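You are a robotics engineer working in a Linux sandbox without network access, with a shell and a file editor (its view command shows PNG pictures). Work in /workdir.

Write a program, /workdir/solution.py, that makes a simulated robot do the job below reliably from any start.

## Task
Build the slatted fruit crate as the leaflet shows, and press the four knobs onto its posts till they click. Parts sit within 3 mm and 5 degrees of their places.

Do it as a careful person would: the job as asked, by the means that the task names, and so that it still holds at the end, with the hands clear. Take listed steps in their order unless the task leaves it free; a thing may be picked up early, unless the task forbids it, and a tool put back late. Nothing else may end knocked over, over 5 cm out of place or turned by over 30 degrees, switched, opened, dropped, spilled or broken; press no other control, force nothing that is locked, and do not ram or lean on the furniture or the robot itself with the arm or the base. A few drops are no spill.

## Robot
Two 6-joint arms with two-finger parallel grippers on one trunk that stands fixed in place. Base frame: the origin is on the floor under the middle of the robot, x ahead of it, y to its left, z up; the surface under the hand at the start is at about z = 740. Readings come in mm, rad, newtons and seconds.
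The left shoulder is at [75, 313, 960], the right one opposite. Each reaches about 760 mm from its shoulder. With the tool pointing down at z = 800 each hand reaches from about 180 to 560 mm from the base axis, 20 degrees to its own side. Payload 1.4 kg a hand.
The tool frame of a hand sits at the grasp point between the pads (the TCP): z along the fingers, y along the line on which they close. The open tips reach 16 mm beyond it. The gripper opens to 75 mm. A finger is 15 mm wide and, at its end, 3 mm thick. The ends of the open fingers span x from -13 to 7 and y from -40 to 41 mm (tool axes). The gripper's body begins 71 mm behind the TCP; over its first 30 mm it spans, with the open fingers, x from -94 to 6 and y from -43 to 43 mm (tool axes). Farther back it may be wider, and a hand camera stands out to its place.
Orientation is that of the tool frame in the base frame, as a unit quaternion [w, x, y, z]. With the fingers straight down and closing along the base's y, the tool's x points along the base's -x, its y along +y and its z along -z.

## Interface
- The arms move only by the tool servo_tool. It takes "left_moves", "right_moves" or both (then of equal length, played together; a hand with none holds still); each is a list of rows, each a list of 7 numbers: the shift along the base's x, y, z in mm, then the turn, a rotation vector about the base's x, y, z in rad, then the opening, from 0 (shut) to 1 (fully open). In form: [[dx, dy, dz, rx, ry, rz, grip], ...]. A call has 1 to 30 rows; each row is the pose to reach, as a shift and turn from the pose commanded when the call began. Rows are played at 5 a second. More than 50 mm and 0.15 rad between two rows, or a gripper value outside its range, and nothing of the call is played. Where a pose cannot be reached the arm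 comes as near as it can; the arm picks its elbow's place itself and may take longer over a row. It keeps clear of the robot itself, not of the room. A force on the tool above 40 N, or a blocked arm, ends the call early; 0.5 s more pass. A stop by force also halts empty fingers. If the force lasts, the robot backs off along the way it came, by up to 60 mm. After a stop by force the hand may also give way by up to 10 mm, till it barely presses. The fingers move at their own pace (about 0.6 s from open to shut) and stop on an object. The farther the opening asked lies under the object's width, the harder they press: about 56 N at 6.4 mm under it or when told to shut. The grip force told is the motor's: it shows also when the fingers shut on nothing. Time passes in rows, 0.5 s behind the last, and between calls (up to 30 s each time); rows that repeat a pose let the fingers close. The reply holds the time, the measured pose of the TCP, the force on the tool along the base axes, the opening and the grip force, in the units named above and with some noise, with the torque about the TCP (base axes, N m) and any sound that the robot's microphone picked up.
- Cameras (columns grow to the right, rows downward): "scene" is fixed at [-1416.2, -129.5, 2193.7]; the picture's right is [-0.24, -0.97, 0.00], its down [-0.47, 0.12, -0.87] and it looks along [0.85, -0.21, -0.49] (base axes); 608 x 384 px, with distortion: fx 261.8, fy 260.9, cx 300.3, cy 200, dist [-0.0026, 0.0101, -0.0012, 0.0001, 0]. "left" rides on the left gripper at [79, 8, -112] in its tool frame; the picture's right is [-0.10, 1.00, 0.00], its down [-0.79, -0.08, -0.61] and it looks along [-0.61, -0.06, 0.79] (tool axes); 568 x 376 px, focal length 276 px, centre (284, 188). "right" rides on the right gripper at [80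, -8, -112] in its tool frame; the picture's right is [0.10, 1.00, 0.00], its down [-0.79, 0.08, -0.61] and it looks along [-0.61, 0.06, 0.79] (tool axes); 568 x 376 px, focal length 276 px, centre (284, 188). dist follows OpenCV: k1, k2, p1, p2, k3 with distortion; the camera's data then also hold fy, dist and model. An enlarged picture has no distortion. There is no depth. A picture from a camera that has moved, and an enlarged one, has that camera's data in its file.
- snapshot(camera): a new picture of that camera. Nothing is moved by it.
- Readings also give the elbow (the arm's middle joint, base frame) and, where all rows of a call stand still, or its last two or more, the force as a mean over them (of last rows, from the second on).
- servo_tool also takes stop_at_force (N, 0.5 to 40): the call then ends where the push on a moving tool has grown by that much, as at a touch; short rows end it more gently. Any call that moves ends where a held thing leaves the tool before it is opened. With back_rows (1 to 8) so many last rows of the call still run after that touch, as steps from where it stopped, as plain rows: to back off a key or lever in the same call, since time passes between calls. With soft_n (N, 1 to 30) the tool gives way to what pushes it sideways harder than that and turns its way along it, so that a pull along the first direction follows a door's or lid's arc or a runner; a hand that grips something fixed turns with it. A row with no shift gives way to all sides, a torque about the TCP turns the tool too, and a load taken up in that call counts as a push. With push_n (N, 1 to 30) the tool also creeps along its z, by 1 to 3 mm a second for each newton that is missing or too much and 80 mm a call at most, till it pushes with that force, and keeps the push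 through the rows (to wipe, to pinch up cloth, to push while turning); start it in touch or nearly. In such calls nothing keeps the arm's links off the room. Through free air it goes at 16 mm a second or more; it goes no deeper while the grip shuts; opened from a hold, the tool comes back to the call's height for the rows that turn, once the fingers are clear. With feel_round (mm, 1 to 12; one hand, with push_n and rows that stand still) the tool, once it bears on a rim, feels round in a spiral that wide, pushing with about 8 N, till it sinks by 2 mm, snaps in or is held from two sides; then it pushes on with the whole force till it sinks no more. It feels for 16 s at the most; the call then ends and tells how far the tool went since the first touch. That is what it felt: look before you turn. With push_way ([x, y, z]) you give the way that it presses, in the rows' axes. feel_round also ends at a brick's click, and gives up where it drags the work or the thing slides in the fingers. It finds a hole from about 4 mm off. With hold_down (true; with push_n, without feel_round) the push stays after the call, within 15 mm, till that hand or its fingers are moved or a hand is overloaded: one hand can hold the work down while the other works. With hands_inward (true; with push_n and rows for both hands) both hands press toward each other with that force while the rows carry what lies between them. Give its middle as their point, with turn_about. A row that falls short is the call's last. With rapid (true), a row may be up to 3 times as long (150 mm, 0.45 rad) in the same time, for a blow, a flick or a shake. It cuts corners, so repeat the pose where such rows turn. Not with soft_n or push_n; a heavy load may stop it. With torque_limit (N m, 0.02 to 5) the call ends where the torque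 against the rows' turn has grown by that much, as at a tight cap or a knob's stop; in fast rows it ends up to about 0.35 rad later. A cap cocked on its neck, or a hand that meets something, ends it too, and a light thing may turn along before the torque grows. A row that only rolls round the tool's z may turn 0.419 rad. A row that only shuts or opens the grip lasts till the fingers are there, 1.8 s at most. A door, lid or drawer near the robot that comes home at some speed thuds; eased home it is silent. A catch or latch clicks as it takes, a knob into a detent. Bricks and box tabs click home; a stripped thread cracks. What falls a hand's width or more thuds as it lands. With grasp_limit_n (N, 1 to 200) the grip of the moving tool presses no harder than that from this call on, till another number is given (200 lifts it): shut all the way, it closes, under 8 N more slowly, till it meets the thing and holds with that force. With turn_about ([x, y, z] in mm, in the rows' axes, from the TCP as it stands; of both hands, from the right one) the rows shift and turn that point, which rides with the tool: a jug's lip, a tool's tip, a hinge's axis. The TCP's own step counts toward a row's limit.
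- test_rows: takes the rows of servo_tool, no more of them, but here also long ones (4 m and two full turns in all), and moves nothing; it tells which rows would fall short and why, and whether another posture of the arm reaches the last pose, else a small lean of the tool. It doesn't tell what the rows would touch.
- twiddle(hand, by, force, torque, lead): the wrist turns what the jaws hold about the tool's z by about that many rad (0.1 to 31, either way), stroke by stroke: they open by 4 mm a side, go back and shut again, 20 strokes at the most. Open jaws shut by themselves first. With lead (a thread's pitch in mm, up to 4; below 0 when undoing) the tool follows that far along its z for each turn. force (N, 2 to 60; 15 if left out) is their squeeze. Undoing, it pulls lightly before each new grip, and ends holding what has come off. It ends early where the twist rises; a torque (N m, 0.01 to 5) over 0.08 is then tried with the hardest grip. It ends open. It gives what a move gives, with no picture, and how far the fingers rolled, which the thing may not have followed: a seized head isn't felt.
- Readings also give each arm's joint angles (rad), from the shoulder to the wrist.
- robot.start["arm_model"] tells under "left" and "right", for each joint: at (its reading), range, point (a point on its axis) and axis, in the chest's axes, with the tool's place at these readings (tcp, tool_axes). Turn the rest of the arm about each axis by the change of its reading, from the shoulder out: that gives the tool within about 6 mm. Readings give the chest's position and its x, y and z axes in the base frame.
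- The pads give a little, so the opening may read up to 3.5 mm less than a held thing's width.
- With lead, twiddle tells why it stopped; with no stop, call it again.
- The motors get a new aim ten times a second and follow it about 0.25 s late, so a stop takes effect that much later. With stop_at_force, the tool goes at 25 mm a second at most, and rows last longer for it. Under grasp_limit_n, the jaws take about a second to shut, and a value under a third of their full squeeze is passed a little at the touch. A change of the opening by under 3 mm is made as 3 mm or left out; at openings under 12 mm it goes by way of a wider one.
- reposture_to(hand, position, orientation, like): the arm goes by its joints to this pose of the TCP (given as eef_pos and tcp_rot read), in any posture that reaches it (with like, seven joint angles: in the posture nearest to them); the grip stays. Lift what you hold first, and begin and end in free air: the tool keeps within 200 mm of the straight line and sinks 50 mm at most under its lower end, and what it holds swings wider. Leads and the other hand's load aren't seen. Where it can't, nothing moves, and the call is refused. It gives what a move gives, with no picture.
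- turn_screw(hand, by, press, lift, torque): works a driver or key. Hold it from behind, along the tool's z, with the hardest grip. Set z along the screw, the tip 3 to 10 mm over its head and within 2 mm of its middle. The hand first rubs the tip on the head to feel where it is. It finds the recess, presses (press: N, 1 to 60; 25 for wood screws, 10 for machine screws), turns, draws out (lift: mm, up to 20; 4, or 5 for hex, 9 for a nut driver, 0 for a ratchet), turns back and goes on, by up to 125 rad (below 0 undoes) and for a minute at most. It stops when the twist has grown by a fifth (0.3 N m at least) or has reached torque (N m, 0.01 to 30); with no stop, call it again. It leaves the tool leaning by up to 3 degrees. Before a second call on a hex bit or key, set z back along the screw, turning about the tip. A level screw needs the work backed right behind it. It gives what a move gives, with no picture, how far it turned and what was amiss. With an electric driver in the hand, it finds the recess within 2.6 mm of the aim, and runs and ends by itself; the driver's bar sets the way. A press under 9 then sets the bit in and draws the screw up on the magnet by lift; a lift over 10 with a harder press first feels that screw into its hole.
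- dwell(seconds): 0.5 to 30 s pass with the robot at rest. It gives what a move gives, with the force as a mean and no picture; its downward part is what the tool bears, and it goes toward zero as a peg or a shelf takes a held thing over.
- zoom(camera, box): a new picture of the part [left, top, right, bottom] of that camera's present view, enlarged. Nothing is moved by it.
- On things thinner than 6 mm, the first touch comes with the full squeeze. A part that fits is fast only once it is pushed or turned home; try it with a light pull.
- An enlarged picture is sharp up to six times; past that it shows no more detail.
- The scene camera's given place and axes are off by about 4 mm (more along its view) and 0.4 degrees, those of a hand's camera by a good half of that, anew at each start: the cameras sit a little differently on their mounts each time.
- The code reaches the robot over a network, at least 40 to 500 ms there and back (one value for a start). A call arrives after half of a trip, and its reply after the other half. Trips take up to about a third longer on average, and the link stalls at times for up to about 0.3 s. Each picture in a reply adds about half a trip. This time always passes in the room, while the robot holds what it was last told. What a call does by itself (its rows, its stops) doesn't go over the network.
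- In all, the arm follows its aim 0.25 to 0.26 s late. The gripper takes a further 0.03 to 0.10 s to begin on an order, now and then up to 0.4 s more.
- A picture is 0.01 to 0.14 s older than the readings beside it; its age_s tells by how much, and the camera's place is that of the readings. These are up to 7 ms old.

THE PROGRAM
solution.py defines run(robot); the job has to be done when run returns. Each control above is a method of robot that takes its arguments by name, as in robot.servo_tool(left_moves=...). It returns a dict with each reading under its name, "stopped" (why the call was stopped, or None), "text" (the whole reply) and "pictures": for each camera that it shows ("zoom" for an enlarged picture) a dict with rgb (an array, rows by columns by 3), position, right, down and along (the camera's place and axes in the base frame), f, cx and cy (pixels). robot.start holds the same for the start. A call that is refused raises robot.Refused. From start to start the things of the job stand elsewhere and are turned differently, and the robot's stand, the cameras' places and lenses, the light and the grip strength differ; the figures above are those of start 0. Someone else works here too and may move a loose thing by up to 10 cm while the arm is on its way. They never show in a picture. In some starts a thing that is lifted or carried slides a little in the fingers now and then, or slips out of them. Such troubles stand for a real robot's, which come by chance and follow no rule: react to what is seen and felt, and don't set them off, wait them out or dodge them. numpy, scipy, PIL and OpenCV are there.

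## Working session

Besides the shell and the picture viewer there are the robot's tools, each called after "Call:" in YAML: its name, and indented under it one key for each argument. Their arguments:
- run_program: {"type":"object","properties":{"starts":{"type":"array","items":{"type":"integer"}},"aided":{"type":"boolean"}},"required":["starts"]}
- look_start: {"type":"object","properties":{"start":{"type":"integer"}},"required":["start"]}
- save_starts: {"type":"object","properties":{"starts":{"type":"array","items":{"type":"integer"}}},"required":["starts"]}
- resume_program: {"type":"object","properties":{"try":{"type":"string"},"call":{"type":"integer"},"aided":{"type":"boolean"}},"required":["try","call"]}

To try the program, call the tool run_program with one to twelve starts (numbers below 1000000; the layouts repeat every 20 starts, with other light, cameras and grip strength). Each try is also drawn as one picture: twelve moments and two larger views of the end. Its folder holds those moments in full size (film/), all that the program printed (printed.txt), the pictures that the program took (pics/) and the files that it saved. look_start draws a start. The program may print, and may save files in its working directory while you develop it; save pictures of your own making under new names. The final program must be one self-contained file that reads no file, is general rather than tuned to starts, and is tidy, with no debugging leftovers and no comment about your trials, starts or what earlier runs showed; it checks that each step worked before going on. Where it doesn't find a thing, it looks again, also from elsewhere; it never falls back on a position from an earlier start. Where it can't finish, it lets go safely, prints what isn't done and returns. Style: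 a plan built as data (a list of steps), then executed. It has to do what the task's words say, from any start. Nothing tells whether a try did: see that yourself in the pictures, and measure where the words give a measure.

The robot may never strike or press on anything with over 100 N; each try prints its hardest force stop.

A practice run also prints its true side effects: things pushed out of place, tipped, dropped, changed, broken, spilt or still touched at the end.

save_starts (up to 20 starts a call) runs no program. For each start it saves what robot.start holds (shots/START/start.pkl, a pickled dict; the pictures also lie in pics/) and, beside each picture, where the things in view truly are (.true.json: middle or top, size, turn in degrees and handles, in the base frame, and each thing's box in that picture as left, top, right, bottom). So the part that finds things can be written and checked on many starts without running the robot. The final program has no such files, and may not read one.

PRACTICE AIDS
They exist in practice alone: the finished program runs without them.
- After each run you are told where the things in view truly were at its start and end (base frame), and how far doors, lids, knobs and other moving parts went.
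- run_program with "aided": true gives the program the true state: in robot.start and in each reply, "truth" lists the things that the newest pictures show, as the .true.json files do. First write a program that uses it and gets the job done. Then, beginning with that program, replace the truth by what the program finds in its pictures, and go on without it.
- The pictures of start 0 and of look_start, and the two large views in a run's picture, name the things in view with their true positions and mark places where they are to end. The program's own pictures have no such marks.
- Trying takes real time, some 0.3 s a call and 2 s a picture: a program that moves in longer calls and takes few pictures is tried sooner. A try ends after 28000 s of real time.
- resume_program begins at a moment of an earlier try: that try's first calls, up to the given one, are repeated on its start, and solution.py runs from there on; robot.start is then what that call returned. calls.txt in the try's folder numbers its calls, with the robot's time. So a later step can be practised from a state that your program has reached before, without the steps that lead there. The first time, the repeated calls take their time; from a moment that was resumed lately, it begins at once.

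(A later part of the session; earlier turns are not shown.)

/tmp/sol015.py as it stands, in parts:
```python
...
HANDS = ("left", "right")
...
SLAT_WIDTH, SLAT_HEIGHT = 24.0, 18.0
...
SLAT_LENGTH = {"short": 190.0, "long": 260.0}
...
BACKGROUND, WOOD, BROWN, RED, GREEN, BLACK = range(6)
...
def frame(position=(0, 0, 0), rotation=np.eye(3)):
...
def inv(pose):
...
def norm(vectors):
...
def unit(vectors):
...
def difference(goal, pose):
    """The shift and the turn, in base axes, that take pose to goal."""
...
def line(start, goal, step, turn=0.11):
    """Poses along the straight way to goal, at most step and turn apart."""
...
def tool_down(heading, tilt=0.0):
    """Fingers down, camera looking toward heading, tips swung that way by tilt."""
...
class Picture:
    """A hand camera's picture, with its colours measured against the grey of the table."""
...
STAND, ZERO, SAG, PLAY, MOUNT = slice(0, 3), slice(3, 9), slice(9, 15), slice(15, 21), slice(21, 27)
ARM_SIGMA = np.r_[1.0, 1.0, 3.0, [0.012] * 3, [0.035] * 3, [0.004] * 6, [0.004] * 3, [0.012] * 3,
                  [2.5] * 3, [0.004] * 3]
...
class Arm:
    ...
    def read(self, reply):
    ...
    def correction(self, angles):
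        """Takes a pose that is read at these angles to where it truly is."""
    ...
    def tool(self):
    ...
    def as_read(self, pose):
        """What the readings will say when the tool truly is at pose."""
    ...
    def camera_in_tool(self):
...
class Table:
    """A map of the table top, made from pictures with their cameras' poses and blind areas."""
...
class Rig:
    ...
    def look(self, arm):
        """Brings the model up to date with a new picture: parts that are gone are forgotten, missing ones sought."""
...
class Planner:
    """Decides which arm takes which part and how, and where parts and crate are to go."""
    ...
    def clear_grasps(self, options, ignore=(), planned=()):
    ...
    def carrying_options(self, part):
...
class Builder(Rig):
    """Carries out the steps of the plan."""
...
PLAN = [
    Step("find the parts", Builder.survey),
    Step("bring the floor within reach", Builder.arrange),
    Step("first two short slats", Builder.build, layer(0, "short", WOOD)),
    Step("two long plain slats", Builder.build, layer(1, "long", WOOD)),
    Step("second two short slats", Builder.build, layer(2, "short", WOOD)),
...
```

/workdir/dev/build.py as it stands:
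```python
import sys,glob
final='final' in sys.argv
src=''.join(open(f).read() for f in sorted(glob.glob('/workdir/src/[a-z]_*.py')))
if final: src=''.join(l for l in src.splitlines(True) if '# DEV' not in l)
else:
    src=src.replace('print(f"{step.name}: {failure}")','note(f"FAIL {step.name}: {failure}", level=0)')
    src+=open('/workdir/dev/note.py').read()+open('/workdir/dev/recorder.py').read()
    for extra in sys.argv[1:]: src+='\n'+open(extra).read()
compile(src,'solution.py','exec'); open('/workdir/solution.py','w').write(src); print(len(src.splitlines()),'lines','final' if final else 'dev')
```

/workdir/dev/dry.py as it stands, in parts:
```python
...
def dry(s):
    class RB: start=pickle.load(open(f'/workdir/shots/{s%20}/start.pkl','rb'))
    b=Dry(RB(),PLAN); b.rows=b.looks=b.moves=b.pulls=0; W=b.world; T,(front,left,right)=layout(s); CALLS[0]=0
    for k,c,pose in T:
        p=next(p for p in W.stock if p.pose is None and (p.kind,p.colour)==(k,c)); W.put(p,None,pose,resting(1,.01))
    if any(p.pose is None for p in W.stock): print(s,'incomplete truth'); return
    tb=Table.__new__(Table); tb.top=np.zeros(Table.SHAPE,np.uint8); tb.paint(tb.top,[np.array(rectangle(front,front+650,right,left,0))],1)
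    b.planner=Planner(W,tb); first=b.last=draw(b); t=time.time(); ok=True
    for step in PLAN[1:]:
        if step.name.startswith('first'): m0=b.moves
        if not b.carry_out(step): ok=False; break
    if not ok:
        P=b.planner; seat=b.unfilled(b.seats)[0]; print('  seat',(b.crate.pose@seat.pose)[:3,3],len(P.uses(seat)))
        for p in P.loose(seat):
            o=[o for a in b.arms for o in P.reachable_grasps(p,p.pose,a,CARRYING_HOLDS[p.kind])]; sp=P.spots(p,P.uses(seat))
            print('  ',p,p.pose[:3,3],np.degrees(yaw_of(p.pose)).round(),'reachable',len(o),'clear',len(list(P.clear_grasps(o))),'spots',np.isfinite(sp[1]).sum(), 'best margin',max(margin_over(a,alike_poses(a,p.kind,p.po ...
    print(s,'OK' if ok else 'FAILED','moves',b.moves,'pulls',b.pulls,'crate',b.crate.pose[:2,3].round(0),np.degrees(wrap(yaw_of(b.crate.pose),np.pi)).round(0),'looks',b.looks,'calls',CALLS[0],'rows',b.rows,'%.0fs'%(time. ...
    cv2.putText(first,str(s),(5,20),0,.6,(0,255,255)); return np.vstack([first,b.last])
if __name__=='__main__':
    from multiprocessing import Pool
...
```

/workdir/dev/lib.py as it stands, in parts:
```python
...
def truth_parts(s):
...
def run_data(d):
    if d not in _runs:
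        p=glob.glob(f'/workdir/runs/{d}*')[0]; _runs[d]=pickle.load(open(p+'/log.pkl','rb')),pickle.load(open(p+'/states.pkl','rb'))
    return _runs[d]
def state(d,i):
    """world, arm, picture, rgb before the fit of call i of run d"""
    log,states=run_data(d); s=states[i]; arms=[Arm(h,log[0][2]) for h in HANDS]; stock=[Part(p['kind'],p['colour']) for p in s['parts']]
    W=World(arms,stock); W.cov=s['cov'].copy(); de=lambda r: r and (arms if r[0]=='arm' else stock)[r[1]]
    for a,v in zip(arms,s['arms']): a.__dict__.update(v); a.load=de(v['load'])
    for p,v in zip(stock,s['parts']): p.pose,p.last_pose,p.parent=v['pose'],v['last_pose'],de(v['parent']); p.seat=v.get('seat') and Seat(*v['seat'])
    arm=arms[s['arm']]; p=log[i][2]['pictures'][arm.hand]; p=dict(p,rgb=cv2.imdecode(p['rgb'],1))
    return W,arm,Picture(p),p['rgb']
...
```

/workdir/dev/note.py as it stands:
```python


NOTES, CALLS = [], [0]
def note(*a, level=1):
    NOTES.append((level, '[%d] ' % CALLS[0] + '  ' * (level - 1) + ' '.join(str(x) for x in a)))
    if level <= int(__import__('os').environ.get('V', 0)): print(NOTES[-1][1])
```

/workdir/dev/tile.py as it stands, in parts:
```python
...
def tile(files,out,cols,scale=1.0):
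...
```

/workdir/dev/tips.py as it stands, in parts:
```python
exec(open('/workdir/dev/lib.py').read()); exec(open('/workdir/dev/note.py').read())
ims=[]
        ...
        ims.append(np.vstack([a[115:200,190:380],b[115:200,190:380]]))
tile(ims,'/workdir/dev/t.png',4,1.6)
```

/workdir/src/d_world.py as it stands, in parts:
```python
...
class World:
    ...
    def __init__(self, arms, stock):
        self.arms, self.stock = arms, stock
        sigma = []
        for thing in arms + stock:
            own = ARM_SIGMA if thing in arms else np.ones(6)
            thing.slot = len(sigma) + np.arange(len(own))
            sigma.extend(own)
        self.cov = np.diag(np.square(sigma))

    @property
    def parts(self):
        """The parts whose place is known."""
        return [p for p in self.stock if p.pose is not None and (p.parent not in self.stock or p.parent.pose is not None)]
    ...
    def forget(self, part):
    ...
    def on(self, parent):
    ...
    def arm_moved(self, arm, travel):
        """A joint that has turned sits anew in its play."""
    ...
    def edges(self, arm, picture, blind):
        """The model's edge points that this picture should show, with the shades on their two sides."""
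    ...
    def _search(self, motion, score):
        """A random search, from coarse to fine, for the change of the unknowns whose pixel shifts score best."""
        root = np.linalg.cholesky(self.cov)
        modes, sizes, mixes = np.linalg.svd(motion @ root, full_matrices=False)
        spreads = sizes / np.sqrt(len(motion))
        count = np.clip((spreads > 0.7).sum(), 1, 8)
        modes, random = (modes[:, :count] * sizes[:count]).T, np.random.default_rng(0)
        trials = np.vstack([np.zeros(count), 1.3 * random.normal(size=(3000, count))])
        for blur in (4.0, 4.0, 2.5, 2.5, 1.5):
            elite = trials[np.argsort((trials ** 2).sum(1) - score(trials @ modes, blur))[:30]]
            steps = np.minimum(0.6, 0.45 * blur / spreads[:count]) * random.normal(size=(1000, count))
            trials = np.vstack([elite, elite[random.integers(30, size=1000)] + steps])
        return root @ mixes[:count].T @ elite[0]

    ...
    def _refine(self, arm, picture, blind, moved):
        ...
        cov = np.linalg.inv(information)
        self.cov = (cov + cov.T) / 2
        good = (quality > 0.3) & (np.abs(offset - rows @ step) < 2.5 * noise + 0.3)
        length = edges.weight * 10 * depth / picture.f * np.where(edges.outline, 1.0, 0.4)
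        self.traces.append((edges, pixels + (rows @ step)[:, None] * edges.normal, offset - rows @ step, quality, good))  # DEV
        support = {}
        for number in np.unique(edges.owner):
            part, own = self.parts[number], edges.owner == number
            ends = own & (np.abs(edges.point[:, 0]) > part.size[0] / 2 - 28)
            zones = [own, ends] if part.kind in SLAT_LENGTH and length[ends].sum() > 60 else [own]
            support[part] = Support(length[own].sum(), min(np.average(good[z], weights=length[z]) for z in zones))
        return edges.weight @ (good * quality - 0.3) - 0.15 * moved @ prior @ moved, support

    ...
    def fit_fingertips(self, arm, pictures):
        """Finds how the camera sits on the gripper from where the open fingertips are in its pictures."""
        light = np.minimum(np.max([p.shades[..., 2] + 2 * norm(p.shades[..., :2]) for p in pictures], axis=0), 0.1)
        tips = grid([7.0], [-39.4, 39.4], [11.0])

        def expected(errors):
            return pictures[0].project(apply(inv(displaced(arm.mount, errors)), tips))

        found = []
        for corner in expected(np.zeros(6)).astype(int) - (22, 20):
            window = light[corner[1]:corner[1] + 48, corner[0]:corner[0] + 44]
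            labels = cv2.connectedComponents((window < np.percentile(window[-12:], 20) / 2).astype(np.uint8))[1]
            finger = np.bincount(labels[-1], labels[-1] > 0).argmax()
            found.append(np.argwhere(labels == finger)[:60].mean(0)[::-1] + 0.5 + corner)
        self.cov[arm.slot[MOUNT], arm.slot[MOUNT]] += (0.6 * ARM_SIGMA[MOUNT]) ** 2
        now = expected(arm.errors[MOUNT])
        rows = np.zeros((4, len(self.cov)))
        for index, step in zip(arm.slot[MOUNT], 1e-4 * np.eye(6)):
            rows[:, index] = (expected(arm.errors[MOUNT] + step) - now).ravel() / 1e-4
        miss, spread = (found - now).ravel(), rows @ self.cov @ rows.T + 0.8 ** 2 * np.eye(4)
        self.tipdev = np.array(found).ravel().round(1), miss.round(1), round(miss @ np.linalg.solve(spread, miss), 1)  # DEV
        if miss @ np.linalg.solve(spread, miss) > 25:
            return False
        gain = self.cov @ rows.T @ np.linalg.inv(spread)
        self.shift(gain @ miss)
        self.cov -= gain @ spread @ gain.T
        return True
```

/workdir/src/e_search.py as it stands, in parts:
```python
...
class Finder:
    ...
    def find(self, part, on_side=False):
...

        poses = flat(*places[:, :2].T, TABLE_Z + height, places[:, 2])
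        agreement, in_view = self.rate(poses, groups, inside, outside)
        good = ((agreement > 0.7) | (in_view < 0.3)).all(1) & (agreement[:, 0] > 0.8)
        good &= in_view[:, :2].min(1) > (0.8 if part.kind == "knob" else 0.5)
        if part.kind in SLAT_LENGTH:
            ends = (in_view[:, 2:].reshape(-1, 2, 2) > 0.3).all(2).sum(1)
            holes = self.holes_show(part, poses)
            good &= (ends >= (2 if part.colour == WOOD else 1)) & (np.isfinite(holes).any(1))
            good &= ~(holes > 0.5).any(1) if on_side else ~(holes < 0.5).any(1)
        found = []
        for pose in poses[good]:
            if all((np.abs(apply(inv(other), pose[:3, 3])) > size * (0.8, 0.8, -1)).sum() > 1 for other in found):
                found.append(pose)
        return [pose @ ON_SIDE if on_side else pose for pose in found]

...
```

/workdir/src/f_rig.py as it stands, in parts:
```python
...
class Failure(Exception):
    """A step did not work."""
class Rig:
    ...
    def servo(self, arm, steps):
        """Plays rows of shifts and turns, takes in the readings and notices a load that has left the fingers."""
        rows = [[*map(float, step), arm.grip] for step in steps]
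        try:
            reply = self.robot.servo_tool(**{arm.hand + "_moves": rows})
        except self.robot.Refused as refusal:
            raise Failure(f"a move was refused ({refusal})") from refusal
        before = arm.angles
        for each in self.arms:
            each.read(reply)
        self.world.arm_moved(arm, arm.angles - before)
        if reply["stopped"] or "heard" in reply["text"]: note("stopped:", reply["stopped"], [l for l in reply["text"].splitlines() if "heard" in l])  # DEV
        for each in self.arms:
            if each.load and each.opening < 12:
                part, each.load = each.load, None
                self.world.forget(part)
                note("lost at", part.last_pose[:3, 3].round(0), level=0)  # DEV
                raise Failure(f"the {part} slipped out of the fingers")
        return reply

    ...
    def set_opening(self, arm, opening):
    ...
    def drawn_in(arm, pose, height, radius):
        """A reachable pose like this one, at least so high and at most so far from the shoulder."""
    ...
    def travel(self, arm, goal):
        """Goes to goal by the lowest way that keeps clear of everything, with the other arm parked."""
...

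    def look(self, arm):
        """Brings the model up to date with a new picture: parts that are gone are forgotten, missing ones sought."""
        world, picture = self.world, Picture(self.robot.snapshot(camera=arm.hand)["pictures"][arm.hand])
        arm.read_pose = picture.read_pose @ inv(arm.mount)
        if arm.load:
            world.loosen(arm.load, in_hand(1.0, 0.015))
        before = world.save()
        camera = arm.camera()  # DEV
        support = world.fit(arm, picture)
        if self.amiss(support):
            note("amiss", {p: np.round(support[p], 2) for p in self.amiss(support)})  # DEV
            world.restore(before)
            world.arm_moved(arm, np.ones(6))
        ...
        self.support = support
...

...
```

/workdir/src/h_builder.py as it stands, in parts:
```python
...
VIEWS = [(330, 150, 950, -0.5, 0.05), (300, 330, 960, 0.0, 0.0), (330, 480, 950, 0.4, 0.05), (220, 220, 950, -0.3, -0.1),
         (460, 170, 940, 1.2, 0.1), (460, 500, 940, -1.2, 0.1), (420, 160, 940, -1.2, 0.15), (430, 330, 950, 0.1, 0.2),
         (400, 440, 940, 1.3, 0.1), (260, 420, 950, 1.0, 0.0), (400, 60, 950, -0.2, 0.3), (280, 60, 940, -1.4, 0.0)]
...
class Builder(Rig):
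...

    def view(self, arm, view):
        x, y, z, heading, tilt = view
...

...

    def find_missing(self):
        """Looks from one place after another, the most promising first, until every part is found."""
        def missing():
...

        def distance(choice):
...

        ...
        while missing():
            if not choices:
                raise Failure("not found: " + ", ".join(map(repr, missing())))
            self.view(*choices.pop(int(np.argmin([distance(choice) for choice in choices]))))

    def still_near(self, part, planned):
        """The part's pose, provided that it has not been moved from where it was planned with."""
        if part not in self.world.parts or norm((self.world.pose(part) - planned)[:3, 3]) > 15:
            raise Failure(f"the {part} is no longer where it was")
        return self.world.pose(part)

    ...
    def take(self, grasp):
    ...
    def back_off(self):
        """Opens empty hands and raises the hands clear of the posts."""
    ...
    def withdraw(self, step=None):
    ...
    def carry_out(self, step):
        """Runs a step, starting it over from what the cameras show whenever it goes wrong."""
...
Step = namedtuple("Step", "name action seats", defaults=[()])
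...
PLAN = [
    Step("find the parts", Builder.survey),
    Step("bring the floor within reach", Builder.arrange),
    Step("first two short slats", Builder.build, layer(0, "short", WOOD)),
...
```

```bash
cd /workdir && export OMP_NUM_THREADS=1 OPENBLAS_NUM_THREADS=1; cp -r src /tmp/src015; cat > dev/sub.py <<'E'
def sub(f,a,b):
    f='/workdir/src/'+f; s=open(f).read(); assert s.count(a)==1,(f,a,s.count(a)); open(f,'w').write(s.replace(a,b))
def between(f,a,b,new):
    f='/workdir/src/'+f; s=open(f).read(); assert s.count(a)==1,(f,a,s.count(a)); i=s.index(a); j=s.index(b,i) if b else len(s); open(f,'w').write(s[:i]+new+s[j:])
E
cat > dev/surveys.py <<'E'
"""feeds the logged survey pictures to the present src and compares with the truth"""
exec(open('/workdir/dev/lib.py').read()); exec(open('/workdir/dev/note.py').read())
import re,os
def one(d):
    log=pickle.load(open(d+'/log.pkl','rb')); s=int(d.split('start')[1]); notes=open(d+'/notes.txt').read()
    m=re.search(r'\[(\d+)\] (crate place|FAIL)(?! find the parts: the)',notes); end=int(m.group(1)) if m else len(log)-1
    class RB:
        start=log[0][2]
        def snapshot(self,camera): return self.now
    rb=RB(); b=Builder(rb,PLAN); W=b.world; NOTES.clear()
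    def dec(r): return dict(r,pictures={n:dict(p,rgb=cv2.imdecode(p['rgb'],1)) for n,p in r['pictures'].items()})
    if not os.environ.get('OLD'):
      for arm in b.arms:
        ps=[Picture(dec(r)['pictures'][arm.hand]) for n,kw,r in log[1:end+1] if n=='snapshot' and kw['camera']==arm.hand][:4]
        if len(ps)==4 and not W.fit_fingertips(arm,ps): print('tips rejected')
    views=[]
    for i,(n,kw,r) in enumerate(log[:end+1]):
        CALLS[0]=i
        if n=='servo_tool':
            arm=b.arms[0 if 'left_moves' in kw else 1]; before=arm.angles
            for a in b.arms: a.read(r)
            W.arm_moved(arm,arm.angles-before)
        elif n=='snapshot':
            rb.now=dec(r); b.look(b.arms[HANDS.index(kw['camera'])])
            if len(W.parts)==17 and i>=26: break
    T=truth_parts(s); err=[]; bad=[]
    for p in W.parts:
        e=min((norm((p.pose-t[2])[:2,3]) for t in T if t[:2]==(p.kind,p.colour)),default=0)
        if p.kind!='knob' or e<40: err.append(e)
    return '%s calls %d found %d err mean %.0f max %.0f amiss %d gone %d zero0 %s'%(d[-12:],i,len(W.parts),np.mean(err),np.max(err),sum('amiss' in l for _,l in NOTES),sum('gone' in l for _,l in NOTES),np.degrees([a.errors[ZERO][0] for a in b.arms]))
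if __name__=='__main__':
    from multiprocessing import Pool
    for r in Pool(2).imap(one,sorted(sum((glob.glob('/workdir/runs/'+a+'*') for a in sys.argv[1:]),[]))): print(r,flush=True)
E
python3 - <<'E'
exec(open('dev/sub.py').read())
sub('d_world.py','''        modes, sizes, mixes = np.linalg.svd(motion @ root, full_matrices=False)
        spreads = sizes / np.sqrt(len(motion))
        count = np.clip((spreads > 0.7).sum(), 1, 8)
        modes, random = (modes[:, :count] * sizes[:count]).T, np.random.default_rng(0)
''','''        variances, mixes = np.linalg.eigh(root.T @ motion.T @ motion @ root / len(motion))
        count = np.clip((variances > 0.5).sum(), 1, 8)
        spreads, changes = np.sqrt(variances[-count:]), root @ mixes[:, -count:]
        modes, random = (motion @ changes).T, np.random.default_rng(0)
''')
sub('d_world.py','0.45 * blur / spreads[:count])','0.45 * blur / spreads)')
sub('d_world.py','return root @ mixes[:count].T @ elite[0]','return changes @ elite[0]')
E
timeout 280 python3 dev/surveys.py 015_start20[24569] 015_start21[34] 013_start110
python3 - <<'E'
exec(open('dev/sub.py').read())
sub('d_world.py','''        self.cov = np.diag(np.square(sigma))
''','''        self.cov = np.diag(np.square(sigma))
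        # The model's axes turn with the right arm's first joint, whose error thus passes to the left arm.
        left, right = (arm.slot[[STAND.start, ZERO.start]] for arm in arms)
        self.cov[left, left], self.cov[right, right] = np.square([(6.0, 0.016), (0.5, 0.001)])
''')
sub('d_world.py','''        self.cov[arm.slot[MOUNT], arm.slot[MOUNT]] += (0.6 * ARM_SIGMA[MOUNT]) ** 2
''','')
sub('d_world.py','''            ends = own & (np.abs(edges.point[:, 0]) > part.size[0] / 2 - 28)
            zones = [own, ends] if part.kind in SLAT_LENGTH and length[ends].sum() > 60 else [own]
''','''            ends = [own & (way * edges.point[:, 0] > part.size[0] / 2 - 28) for way in (-1, 1)]
            zones = [own] + [end for end in ends if part.kind in SLAT_LENGTH and length[end].sum() > 60]
''')
sub('e_search.py','''            good &= (ends >= (2 if part.colour == WOOD else 1)) & (np.isfinite(holes).any(1))
''','''            good &= np.minimum(ends, np.isfinite(holes).sum(1)) >= (2 if part.colour == WOOD else 1)
''')
E
echo; timeout 280 python3 dev/surveys.py 015_start20[24569] 015_start21[34] 013_start110
```

```text
013_start110 calls 70 found 16 err mean 33 max 43 amiss 2 gone 28 zero0 [-3.62  2.31]
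015_start202 calls 26 found 17 err mean 16 max 24 amiss 0 gone 3 zero0 [-1.26  2.29]
015_start204 calls 26 found 17 err mean 6 max 8 amiss 0 gone 5 zero0 [ 0.32 -0.49]
015_start205 calls 38 found 17 err mean 17 max 26 amiss 0 gone 7 zero0 [ 0.19 -0.76]
015_start206 calls 75 found 16 err mean 30 max 380 amiss 0 gone 9 zero0 [-0.86  0.03]
015_start209 calls 26 found 17 err mean 19 max 32 amiss 0 gone 3 zero0 [ 1.7  -1.81]
015_start213 calls 59 found 17 err mean 19 max 29 amiss 0 gone 2 zero0 [ 1.71 -1.49]
015_start214 calls 40 found 17 err mean 14 max 23 amiss 0 gone 9 zero0 [ 0.85 -1.35]

013_start110 calls 70 found 17 err mean 17 max 23 amiss 2 gone 23 zero0 [-2.52  0.19]
015_start202 calls 26 found 17 err mean 9 max 12 amiss 0 gone 3 zero0 [0.84 0.03]
015_start204 calls 26 found 17 err mean 2 max 4 amiss 0 gone 5 zero0 [-0.14 -0.01]
015_start205 calls 38 found 16 err mean 14 max 19 amiss 0 gone 8 zero0 [-0.   -0.06]
015_start206 calls 75 found 16 err mean 4 max 6 amiss 1 gone 10 zero0 [-0.88  0.01]
015_start209 calls 26 found 17 err mean 11 max 13 amiss 0 gone 3 zero0 [-0.06  0.  ]
015_start213 calls 59 found 16 err mean 12 max 17 amiss 0 gone 4 zero0 [ 1.16 -0.17]
015_start214 calls 47 found 17 err mean 13 max 19 amiss 3 gone 15 zero0 [ 0.41 -0.21]
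```

```bash
cd /workdir && export OMP_NUM_THREADS=1 OPENBLAS_NUM_THREADS=1; cat > /tmp/a.py <<'E'
__name__='x'
exec(open('/workdir/dev/surveys.py').read())
for d in ('015_start206','015_start214'):
    print(one('/workdir/runs/'+d)); print('\n'.join(l[:130] for _,l in NOTES if 'look' not in l and ('knob' not in l or 'amiss' in l)))
E
python3 /tmp/a.py
```

```text
015_start206 calls 75 found 16 err mean 4 max 6 amiss 1 gone 10 zero0 [-0.88  0.01]
[3]   found crate [550.  -1. 740.] 23.0 
[3] gone {crate: array([1903.13,    0.13])}
[3]   found long green slat [ 557. -278.  749.] 4.0 
[3]   found long red slat [ 522. -230.  749.] 2.0 
[3]   found long plain slat [ 545. -340.  749.] 3.0 
[5]   found crate [553.  23. 740.] 26.0 
[5] gone {crate: array([2019.97,    0.17])}
[5]   found long red slat [ 521. -409.  749.] -0.0 
[7]   found long green slat [ 514. -499.  749.] 168.0 
[7]   found short plain slat [ 533. -193.  749.] 5.0 
[16]   found crate [494. -31. 740.] -49.0 
[16] gone {crate: array([1707.82,    0.14])}
[16]   found short plain slat [542. 247. 749.] -178.0 
[16]   found short plain slat [527. 307. 749.] 180.0 
[16]   found short plain slat [559. 350. 749.] -180.0 
[18]   found crate [555.  16. 740.] -79.0 
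[20]   found short plain slat [577. 193. 749.] 1.0 
[26]   found short plain slat [584. 525. 749.] 49.0 
[63] amiss {short plain slat: array([493.93,   0.47])}
[63] gone {short plain slat: array([493.87,   0.47])}
[63]   found long plain slat [ 501. -188.  749.] -2.0 
015_start214 calls 47 found 17 err mean 13 max 19 amiss 3 gone 15 zero0 [ 0.41 -0.21]
[3]   found long green slat [ 485. -206.  749.] 1.0 
[3]   found long red slat [ 529. -322.  749.] 2.0 
[3]   found long plain slat [ 499. -287.  749.] -1.0 
[5]   found long red slat [ 425. -474.  749.] -5.0 
[7] amiss {long red slat: array([438.19,   0.24]), long red slat: array([560.47,   0.27]), long plain slat: array([550.78,   0.24]
[7] gone {long plain slat: array([523.5 ,   0.46])}
[7]   found long green slat [ 441. -667.  749.] 160.0 
[9] amiss {knob: array([77.82,  0.  ])}
[9]   found long plain slat [ 476. -399.  749.] -9.0 
[11] amiss {long red slat: array([534.67,   0.21])}
[11]   found crate [618. -62. 740.] 170.0 
[11] gone {crate: array([2144.28,    0.29])}
[13]   found long red slat [ 444. -469.  749.] -3.0 
[17]   found crate [540. -68. 740.] 170.0 
[30]   found short plain slat [468. 234. 749.] 3.0 
[30]   found short plain slat [488. 296. 749.] -5.0 
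[30]   found short plain slat [542.  78. 749.] 177.0 
[38]   found short plain slat [535. 175. 749.] -2.0 
[38]   found short plain slat [547. 134. 749.] -1.0 
[40]   found short plain slat [596. 425. 749.] 4.0 
[47]   found long plain slat [ 503. -288.  749.] -180.0 
```

```bash
cd /workdir && export OMP_NUM_THREADS=1 OPENBLAS_NUM_THREADS=1; python3 - <<'E'
exec(open('dev/sub.py').read())
sub('d_world.py','''            ends = [own & (way * edges.point[:, 0] > part.size[0] / 2 - 28) for way in (-1, 1)]
            zones = [own] + [end for end in ends if part.kind in SLAT_LENGTH and length[end].sum() > 60]
''','''            zones = [own]
            if part.kind in SLAT_LENGTH and part.parent is None:
                across = own & (np.abs(edges.point[:, 1]) < SLAT_WIDTH / 2 - 0.5)
                ends = [across & (way * edges.point[:, 0] > 0) for way in (-1, 1)]
                zones += [end for end in ends if length[end].sum() > 30]
''')
sub('f_rig.py','''    def look(self, arm):
        """Brings the model up to date with a new picture: parts that are gone are forgotten, missing ones sought."""
        world, picture = self.world, Picture(self.robot.snapshot(camera=arm.hand)["pictures"][arm.hand])
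        arm.read_pose = picture.read_pose @ inv(arm.mount)
''','''    def snapshot(self, arm):
        picture = Picture(self.robot.snapshot(camera=arm.hand)["pictures"][arm.hand])
        arm.read_pose = picture.read_pose @ inv(arm.mount)
        return picture

    def look(self, arm):
        """Brings the model up to date with a new picture: parts that are gone are forgotten, missing ones sought."""
        world, picture = self.world, self.snapshot(arm)
''')
between('h_builder.py','    def view(self, arm, view):','    def find_missing(self):','''    def go_to_view(self, arm, view):
        x, y, z, heading, tilt = view
        self.travel(arm, frame((x, arm.side * y, z), tool_down(arm.side * heading, tilt)))

    def calibrate(self, step):
        """Finds how the cameras sit, from pictures that show the fingertips against changing backgrounds."""
        for arm in self.arms:
            pictures = []
            for view in VIEWS[3::-1]:
                self.go_to_view(arm, view)
                pictures.append(self.snapshot(arm))
            if not self.world.fit_fingertips(arm, pictures):
                raise Failure(f"the {arm.hand} camera does not show the fingertips")
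            note("mount", arm.errors[MOUNT][:3], self.world.tipdev)  # DEV

    def survey(self, step):
        """Finds the parts and the table's edges."""
        shots = []
        for arm, view in itertools.product(self.arms[::-1], VIEWS[:6]):
            self.go_to_view(arm, view)
            picture = self.look(arm)
            shots.append((arm, arm.angles, picture, self.world.blind(arm, picture)[0]))
        self.find_missing()
        views = [(picture, arm.correction(angles) @ picture.read_pose @ inv(arm.mount) @ arm.camera_in_tool(), blind)
                 for arm, angles, picture, blind in shots]
        self.planner = Planner(self.world, Table(self.world, views))

''')
sub('h_builder.py','''            if not choices:
                raise Failure("not found: " + ", ".join(map(repr, missing())))
            self.view(*choices.pop(int(np.argmin([distance(choice) for choice in choices]))))
''','''            if not choices:
                names = ", ".join(map(repr, missing()))
                for part in self.world.on(None):
                    self.world.forget(part)
                raise Failure(f"not found: {names}")
            arm, view = choices.pop(int(np.argmin([distance(choice) for choice in choices])))
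            self.go_to_view(arm, view)
            self.look(arm)
''')
sub('h_builder.py','''    Step("find the parts", Builder.survey),
''','''    Step("calibrate the hand cameras", Builder.calibrate),
    Step("find the parts", Builder.survey),
''')
E
sed -i 's/for step in PLAN\[1:\]/for step in PLAN[2:]/' dev/dry.py
cat > dev/x_drop.py <<'E'
def real_run(robot):
    b = Builder(robot, PLAN); W = b.world
    for step in PLAN[:2]: assert b.carry_out(step)
    rng = np.random.default_rng(int(abs(robot.start['left_eef_pos'][0]) * 10))
    parts = [p for p in W.stock if p.kind == 'knob'] + [p for p in W.stock if p.kind == 'short'][:2] + [p for p in W.stock if p.kind == 'long'][::3]
    seek, b.seek = b.seek, lambda arm, picture: {}
    for part in parts:
        try:
            grasp = next(b.planner.clear_grasps(b.planner.carrying_options(part)), None) if part.pose is not None else None
            if grasp is None: continue
            b.take(grasp); arm = grasp.arm
            h = rng.uniform(800, 910); goal = b.drawn_in(arm, arm.tool(), h, 450)
            way = line(arm.tool(), goal, 25); rows = [[*map(float, difference(arm.as_read(p), arm.read_pose)), 0.0] for p in way]
            rows[-1][-1] = 0.6; rows += [rows[-1]] * 3
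            arm.load = None; W.forget(part); arm.grip = 1.0
            r = robot.servo_tool(**{arm.hand + '_moves': rows}); arm.read(r); W.arm_moved(arm, np.ones(6))
            b.set_opening(arm, 75); at = arm.tool()[:3, 3]
            note('dropped', part, at.round(), [l for l in r['text'].splitlines() if 'heard' in l], level=0)
            out = unit((at - arm.shoulder) * (1, 1, 0)); hd = np.arctan2(out[1], out[0])
            for z, back, t in ((930, 40, 0), (830, 20, 0.5)):
                b.travel(arm, b.drawn_in(arm, frame((*(at + back * out)[:2], z), tool_down(hd + t, 0.05)), 0, np.inf)); b.look(arm)
        except Failure as f:
            note('fail', f, level=0); b.back_off()
    b.withdraw()
E
timeout 280 python3 dev/surveys.py 015_start20[56] 015_start21[34]; python3 dev/build.py dev/x_drop.py
```

```text
015_start205 calls 38 found 15 err mean 14 max 16 amiss 1 gone 9 zero0 [-0.01 -0.06]
015_start206 calls 26 found 17 err mean 3 max 5 amiss 1 gone 10 zero0 [-0.81  0.  ]
015_start213 calls 59 found 16 err mean 12 max 17 amiss 0 gone 4 zero0 [ 1.16 -0.17]
015_start214 calls 65 found 16 err mean 13 max 17 amiss 6 gone 18 zero0 [ 0.16 -0.22]
1959 lines dev
```

Call:
run_program:
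  starts: [202,208,212]

```text
start 202: the program ran to its end; ended at 282 s after 174 calls; force stops 0; side effects: none; picture: runs/016_start202/film.png
truly, at the start (base frame, mm): crate floor middle [471.0, -201.0, 809.0], turned -174.0 degrees; short plain slat middle [439.0, -42.0, 749.0], turned 173.0 degrees; short plain slat middle [505.0, 59.0, 749.0], turned -24.0 degrees; long plain slat middle [435.0, -500.0, 749.0], turned 1.0 degrees; long plain slat middle [477.0, -334.0, 749.0], turned 1.0 degrees; short plain slat middle [513.0, 140.0, 749.0], turned -2.0 degrees; short plain slat middle [511.0, 199.0, 749.0], turned -1.0 degrees; long red slat middle [397.0, -393.0, 749.0], turned -177.0 degrees; long red slat middle [481.0, -547.0, 749.0], turned -1.0 degrees; short plain slat middle [486.0, 248.0, 749.0], turned 3.0 degrees; short plain slat middle [386.0, 385.0, 749.0], turned 128.0 degrees; long green slat middle [456.0, -639.0, 749.0], turned 176.0 degrees; long green slat middle [477.0, -452.0, 749.0], turned -3.0 degrees; corner knob middle [354.0, 160.0, 752.0], turned -4.0 degrees; corner knob middle [363.0, 70.0, 752.0], turned 107.0 degrees; corner knob middle [311.0, -5.0, 752.0], turned 132.0 degrees
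truly, at the end (base frame, mm): crate floor middle [471.0, -201.0, 809.0], turned -174.0 degrees; short plain slat middle [439.0, -45.0, 749.0], turned 177.0 degrees; short plain slat middle [489.0, 66.0, 749.0], turned -25.0 degrees; long plain slat middle [435.0, -500.0, 749.0], turned 1.0 degrees; long plain slat middle [477.0, -334.0, 749.0], turned 1.0 degrees; short plain slat middle [513.0, 140.0, 749.0], turned -2.0 degrees; short plain slat middle [511.0, 199.0, 749.0], turned -1.0 degrees; long red slat middle [397.0, -393.0, 749.0], turned -177.0 degrees; long red slat middle [481.0, -527.0, 752.0], turned 1.0 degrees; short plain slat middle [486.0, 248.0, 749.0], turned 3.0 degrees; short plain slat middle [386.0, 385.0, 749.0], turned 128.0 degrees; long green slat middle [433.0, -622.0, 749.0], turned 177.0 degrees; long green slat middle [477.0, -452.0, 749.0], turned -3.0 degrees; corner knob middle [354.0, 160.0, 752.0], turned -4.0 degrees; corner knob middle [362.0, 70.0, 752.0], turned 108.0 degrees; corner knob middle [309.0, -6.0, 752.0], turned 132.0 degrees
[56] dropped knob [318. -13. 845.] []
[72] dropped knob [371.  67. 820.] []
[89] dropped knob [365. 159. 870.] []
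[104] dropped knob [508. 330. 825.] []
[120] dropped short plain slat [413. -38. 850.] []
[136] dropped short plain slat [456.  84. 855.] []
[154] dropped long green slat [ 366. -616.  905.] ['heard: thud']
[169] dropped long red slat [ 418. -554.  850.] []
calls 174 cpu 30 sim 281

start 208: the program crashed; ended at 1230 s after 637 calls; force stops 0; side effects: none; picture: runs/016_start208/film.png
truly, at the start (base frame, mm): crate floor middle [556.0, 114.0, 809.0], turned 110.0 degrees; short plain slat middle [347.0, 221.0, 749.0], turned -91.0 degrees; short plain slat middle [496.0, 325.0, 749.0], turned -7.0 degrees; long plain slat middle [464.0, -245.0, 749.0], turned 1.0 degrees; long plain slat middle [457.0, -69.0, 749.0], turned 0.0 degrees; short plain slat middle [495.0, 390.0, 749.0], turned 2.0 degrees; short plain slat middle [505.0, 442.0, 749.0], turned 0.0 degrees; long red slat middle [435.0, -140.0, 749.0], turned -3.0 degrees; long red slat middle [453.0, -332.0, 749.0], turned -7.0 degrees; short plain slat middle [515.0, 507.0, 749.0], turned -12.0 degrees; short plain slat middle [500.0, 634.0, 749.0], turned 147.0 degrees; long green slat middle [459.0, -447.0, 749.0], turned 164.0 degrees; long green slat middle [470.0, -188.0, 749.0], turned 0.0 degrees; corner knob middle [322.0, -21.0, 752.0], turned -144.0 degrees; corner knob middle [368.0, 33.0, 752.0], turned 138.0 degrees; corner knob middle [314.0, 88.0, 752.0], turned 13.0 degrees
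truly, at the end (base frame, mm): crate floor middle [556.0, 114.0, 809.0], turned 110.0 degrees; short plain slat middle [347.0, 221.0, 749.0], turned -91.0 degrees; short plain slat middle [496.0, 325.0, 749.0], turned -7.0 degrees; long plain slat middle [464.0, -245.0, 749.0], turned 1.0 degrees; long plain slat middle [457.0, -69.0, 749.0], turned 0.0 degrees; short plain slat middle [495.0, 390.0, 749.0], turned 2.0 degrees; short plain slat middle [505.0, 442.0, 749.0], turned 0.0 degrees; long red slat middle [435.0, -140.0, 749.0], turned -3.0 degrees; long red slat middle [453.0, -332.0, 749.0], turned -7.0 degrees; short plain slat middle [515.0, 507.0, 749.0], turned -12.0 degrees; short plain slat middle [500.0, 634.0, 749.0], turned 147.0 degrees; long green slat middle [459.0, -447.0, 749.0], turned 164.0 degrees; long green slat middle [470.0, -188.0, 749.0], turned 0.0 degrees; corner knob middle [322.0, -21.0, 752.0], turned -144.0 degrees; corner knob middle [368.0, 33.0, 752.0], turned 138.0 degrees; corner knob middle [314.0, 88.0, 752.0], turned 13.0 degrees
[93] FAIL find the parts: not found: short plain slat
[171] FAIL find the parts: not found: long green slat, short plain slat
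[249] FAIL find the parts: not found: short plain slat
[327] FAIL find the parts: not found: short plain slat
[405] FAIL find the parts: not found: short plain slat
[483] FAIL find the parts: not found: short plain slat
[560] FAIL find the parts: not found: short plain slat
[637] FAIL find the parts: not found: short plain slat
calls 637 cpu 232 sim 0
Traceback (most recent call last):
  File "solution.py", line 1913, in run
    real_run(robot)
    ~~~~~~~~^^^^^^^
  File "solution.py", line 1938, in real_run
    for step in PLAN[:2]: assert b.carry_out(step)
                                 ~~~~~~~~~~~^^^^^^
AssertionError

start 212: the program ran to its end; ended at 234 s after 171 calls; force stops 0; side effects: none; picture: runs/016_start212/film.png
truly, at the start (base frame, mm): crate floor middle [578.0, 14.0, 809.0], turned 2.0 degrees; short plain slat middle [541.0, 157.0, 749.0], turned 8.0 degrees; short plain slat middle [581.0, 216.0, 749.0], turned -177.0 degrees; long plain slat middle [496.0, -334.0, 749.0], turned -1.0 degrees; long plain slat middle [605.0, -152.0, 749.0], turned 8.0 degrees; short plain slat middle [540.0, 281.0, 749.0], turned -11.0 degrees; short plain slat middle [541.0, 347.0, 749.0], turned -3.0 degrees; long red slat middle [575.0, -222.0, 749.0], turned 0.0 degrees; long red slat middle [555.0, -389.0, 749.0], turned 177.0 degrees; short plain slat middle [582.0, 397.0, 749.0], turned 3.0 degrees; short plain slat middle [571.0, 462.0, 749.0], turned -4.0 degrees; long green slat middle [589.0, -452.0, 749.0], turned 2.0 degrees; long green slat middle [551.0, -280.0, 749.0], turned -5.0 degrees; corner knob middle [356.0, 400.0, 752.0], turned -67.0 degrees; corner knob middle [351.0, 81.0, 752.0], turned 39.0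 degrees; corner knob middle [390.0, 222.0, 752.0], turned 118.0 degrees
truly, at the end (base frame, mm): crate floor middle [578.0, 14.0, 809.0], turned 2.0 degrees; short plain slat middle [541.0, 157.0, 749.0], turned 8.0 degrees; short plain slat middle [581.0, 216.0, 749.0], turned -177.0 degrees; long plain slat middle [496.0, -334.0, 749.0], turned -1.0 degrees; long plain slat middle [605.0, -152.0, 749.0], turned 8.0 degrees; short plain slat middle [591.0, 286.0, 749.0], turned -10.0 degrees; short plain slat middle [540.0, 345.0, 749.0], turned -11.0 degrees; long red slat middle [573.0, -223.0, 749.0], turned 0.0 degrees; long red slat middle [555.0, -389.0, 749.0], turned 177.0 degrees; short plain slat middle [582.0, 397.0, 749.0], turned 3.0 degrees; short plain slat middle [571.0, 462.0, 749.0], turned -4.0 degrees; long green slat middle [589.0, -452.0, 749.0], turned 2.0 degrees; long green slat middle [548.0, -292.0, 749.0], turned -2.0 degrees; corner knob middle [357.0, 399.0, 752.0], turned -66.0 degrees; corner knob middle [418.0, 423.0, 752.0], turned -93.0 degrees
[58] dropped knob [342.  80. 805.] []
[75] dropped knob [349. 402. 808.] []
[90] dropped knob [381. 222. 837.] []
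[105] dropped knob [410. 424. 857.] ['heard: thud']
[120] dropped short plain slat [499. 350. 833.] []
[135] dropped short plain slat [495. 288. 879.] []
[151] dropped long green slat [ 468. -275.  883.] ['heard: thud']
[166] dropped long red slat [ 490. -220.  822.] []
calls 171 cpu 30 sim 234
```

```bash
cd /workdir && export OMP_NUM_THREADS=1 OPENBLAS_NUM_THREADS=1; python3 - <<'E'
exec(open('dev/sub.py').read())
sub('e_search.py','''            good &= np.minimum(ends, np.isfinite(holes).sum(1)) >= (2 if part.colour == WOOD else 1)
''','''            good &= (ends >= (2 if part.colour == WOOD else 1)) & np.isfinite(holes).any(1)
''')
E
cat > /tmp/a.py <<'E'
exec(open('/workdir/dev/lib.py').read())
ims=[]
for d,calls in (('016_start202',[56,72,89,104,154,169]),('016_start212',[58,75,90,105,135,151])):
    log,st=run_data(d)
    for c in calls:
        k=[i for i in sorted(st) if i>c][:2]
        for i in k:
            rgb=state(d,i)[3]; im=np.ascontiguousarray(rgb[:300,100:470,::-1]); im=cv2.resize(im,None,fx=.62,fy=.62,interpolation=cv2.INTER_AREA); cv2.putText(im,d[-3:]+':'+str(i),(5,15),0,0.5,(255,255,255),1); ims.append(im)
tile(ims,'/workdir/dev/t.png',6)
E
python3 /tmp/a.py
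```

```text
(no output)
```

View /workdir/dev/t.png

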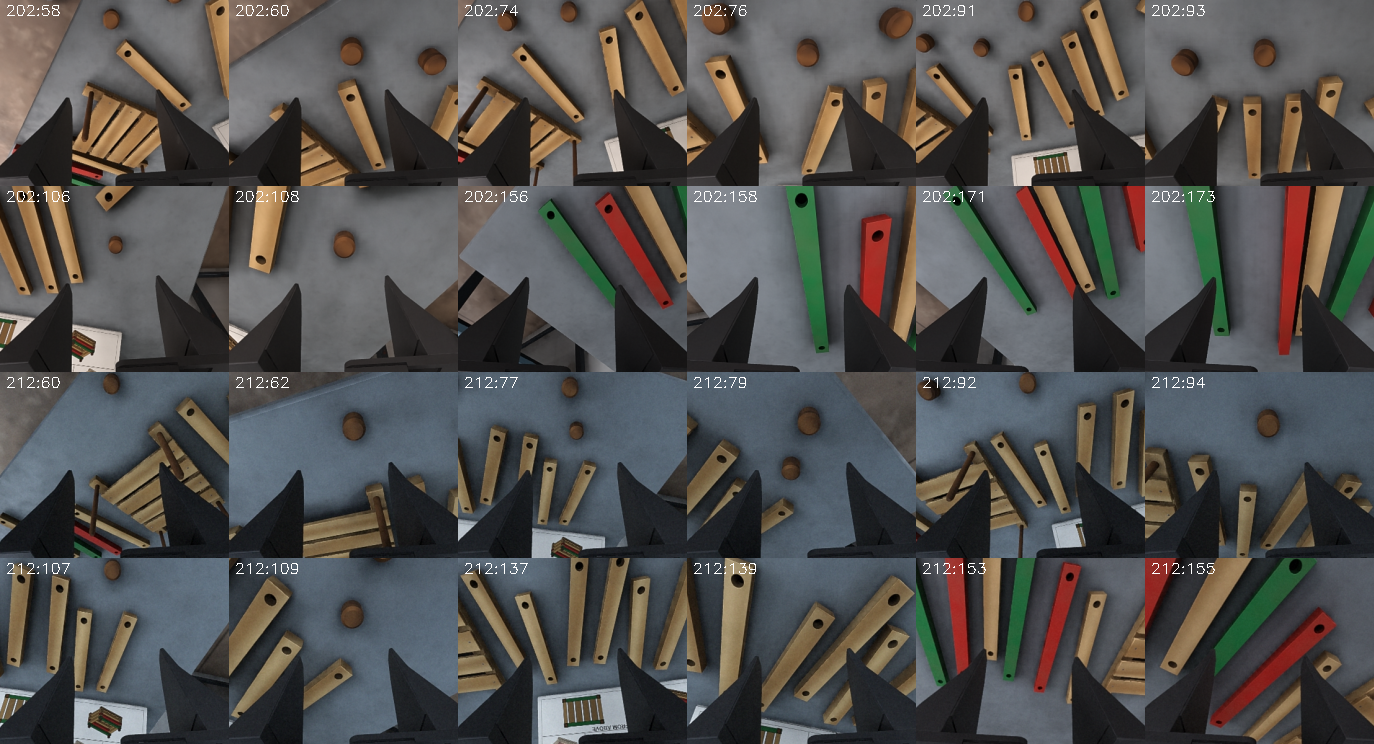

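```bash
cd /workdir && grep -h "release" runs/015*/notes.txt | awk '{print $3}' | sort -n | uniq -c | tr '\n' ';'; echo; grep -h "seated knob" runs/015*/notes.txt | cut -d' ' -f4- | tr '\n' ';' | cut -c1-1500; echo; grep -h "pressed" runs/015*/notes.txt | cut -d' ' -f3- | tr '\n' ';' | cut -c1-900
```

```text
     20 2;     66 4;      6 6;      4 8;      4 10;      1 14;
[-0.4 -0.5  0.1] [-0.1  0.1 -0. ] [93.77  0.98];[-0.4 -0.2 -0.5] [ 0.  -0.1  0. ] [65.57  0.96];[-0.2 -0.3  0.5] [-0.   0.1  0. ] [94.94  0.96];[ 0.2  0.1 -0.9] [ 0.4 -0.1 -0. ] [73.6  1. ];[0.3 0.2 0.6] [-0.2 -0.1 -0. ] [97.09  0.97];[ 0.  -0.3  0.3] [-0.2 -0.2 -0. ] [93.41  1.  ];[ 0.5  0.3 -0.3] [-0.2 -0.2  0. ] [87.48  1.  ];[ 0.1  0.  -0.4] [-0.1 -0.   0. ] [86.21  1.  ];[ 0.6  0.1 -0. ] [-0.1 -0.   0. ] [96.    0.98];[ 0.4  0.2 -0.1] [-0.1 -0.   0. ] [71.48  1.  ];[ 0.  -0.3  0.5] [-0.2  0.1  0. ] [94.64  1.  ];[0.  0.2 0.1] [-0.   0.2  0. ] [71.67  0.95];[0.6 0.  0.5] [0.2 0.  0. ] [98.38  0.97];[ 0.2 -0.  -0.2] [-0.3 -0.  -0. ] [96.76  1.  ];[ 0.2  0.2 -0.8] [-0.2 -0.   0. ] [76.18  0.87];[-0.1  0.1 -0.3] [ 0. -0.  0.] [84.33  0.98];[-0.   0.3 -0. ] [-0.3 -0.1 -0. ] [98.34  1.  ];[-0.3 -0.3 -0.9] [-0.2  0.1 -0. ] [78.92  1.  ];[ 0.2 -0.  -0.7] [ 0.2 -0.4  0. ] [81.28  0.93];[-0.2 -0.2 -0.4] [0.1 0.  0. ] [62.97  0.95];[-0.1 -0.1 -0.2] [-0.1  0.4  0. ] [97.67  1.  ];[-0.2 -0.2  0.6] [ 0.2 -0.3 -0. ] [85.05  1.  ];[ 0.2 -0.1 -0.1] [-0.1  0.   0. ] [97.68  0.97];[-0.1 -0.1 -0.1] [ 0.   0.2 -0. ] [72.1   0.86];[ 0.  -0.1 -0.6] [ 0.2  0.  -0. ] [98.16  1.  ];[ 0.4 -0.3  0.3] [0.  0.1 0. ] [78.61  1.  ];[ 0.3 -0.  -0.6] [-0.2 -0.4 -0. ] [75.67  1.  ];[-0.   0.2  0. ] [0.1 0.1 0. ] [78.94  0.97];

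True [ 5.2 -0.2 11.4] [-0.7 -1.4 -7.1];True [-2.1 -0.4  6.9] [ 0.4  0.3 -1.7];True [0.9 0.5 5.7] [-2.1  1.3 -5.6];True [ 2.5 -4.3 12.1] [-1.   1.5 -2.9];True [3.8 2.6 9.4] [-3.5 -2.3 -5.7];True [3.5 0.5 6.2] [-2.2  0.7 -0.8];True [ 2.9 -2.3 10.6] [ 0.4  0.7 -7.2];True [ 1.3 -1.3  8.3] [-1.3  4.  -6. ];True [ 3.6  0.  11.1] [-2.4 -2.  -7.5];True [-0.7  0.5  6.2] [-1.2 -0.6 -2.3];True [ 0.6 -0.2  8.4] [-2.5  1.3 -6.7];True [ 2.3 -1.8  7.2] [-0.4  0.8 -3.5];True [2.9 2.  9.3] [ -5.8  -2.2 -12. ];True [2.5 2.  8.5] [-1.9 -0.8 -3.1];True [ 3.6 -1.9 12. ] [ 0.4 -0.4 -7.8];True [ 0.6 -3.2 11.9] [-0.5  2.5 -6.1];True [-6.3  5.5  6.1] [-4.1  3.6 -8.5];True [ 4.1 -1.  10.6] [ 0.6  1.4 -5.3];True [-5.2  5.8  5.5] [-0.7  2.  -6.1];True [-4.3  1.8  4. ] [ 0.5  2.2 -2. ];True [ 0.5 -0.4 11.9] [-0.7  2.1 -8.8];True [ 4.1  0.  10.8] [-1.6  0.1 -4.1];True [-0.7  0.8 13.6] [-1.   3.  -8.8];True [-0.8  1.2
```

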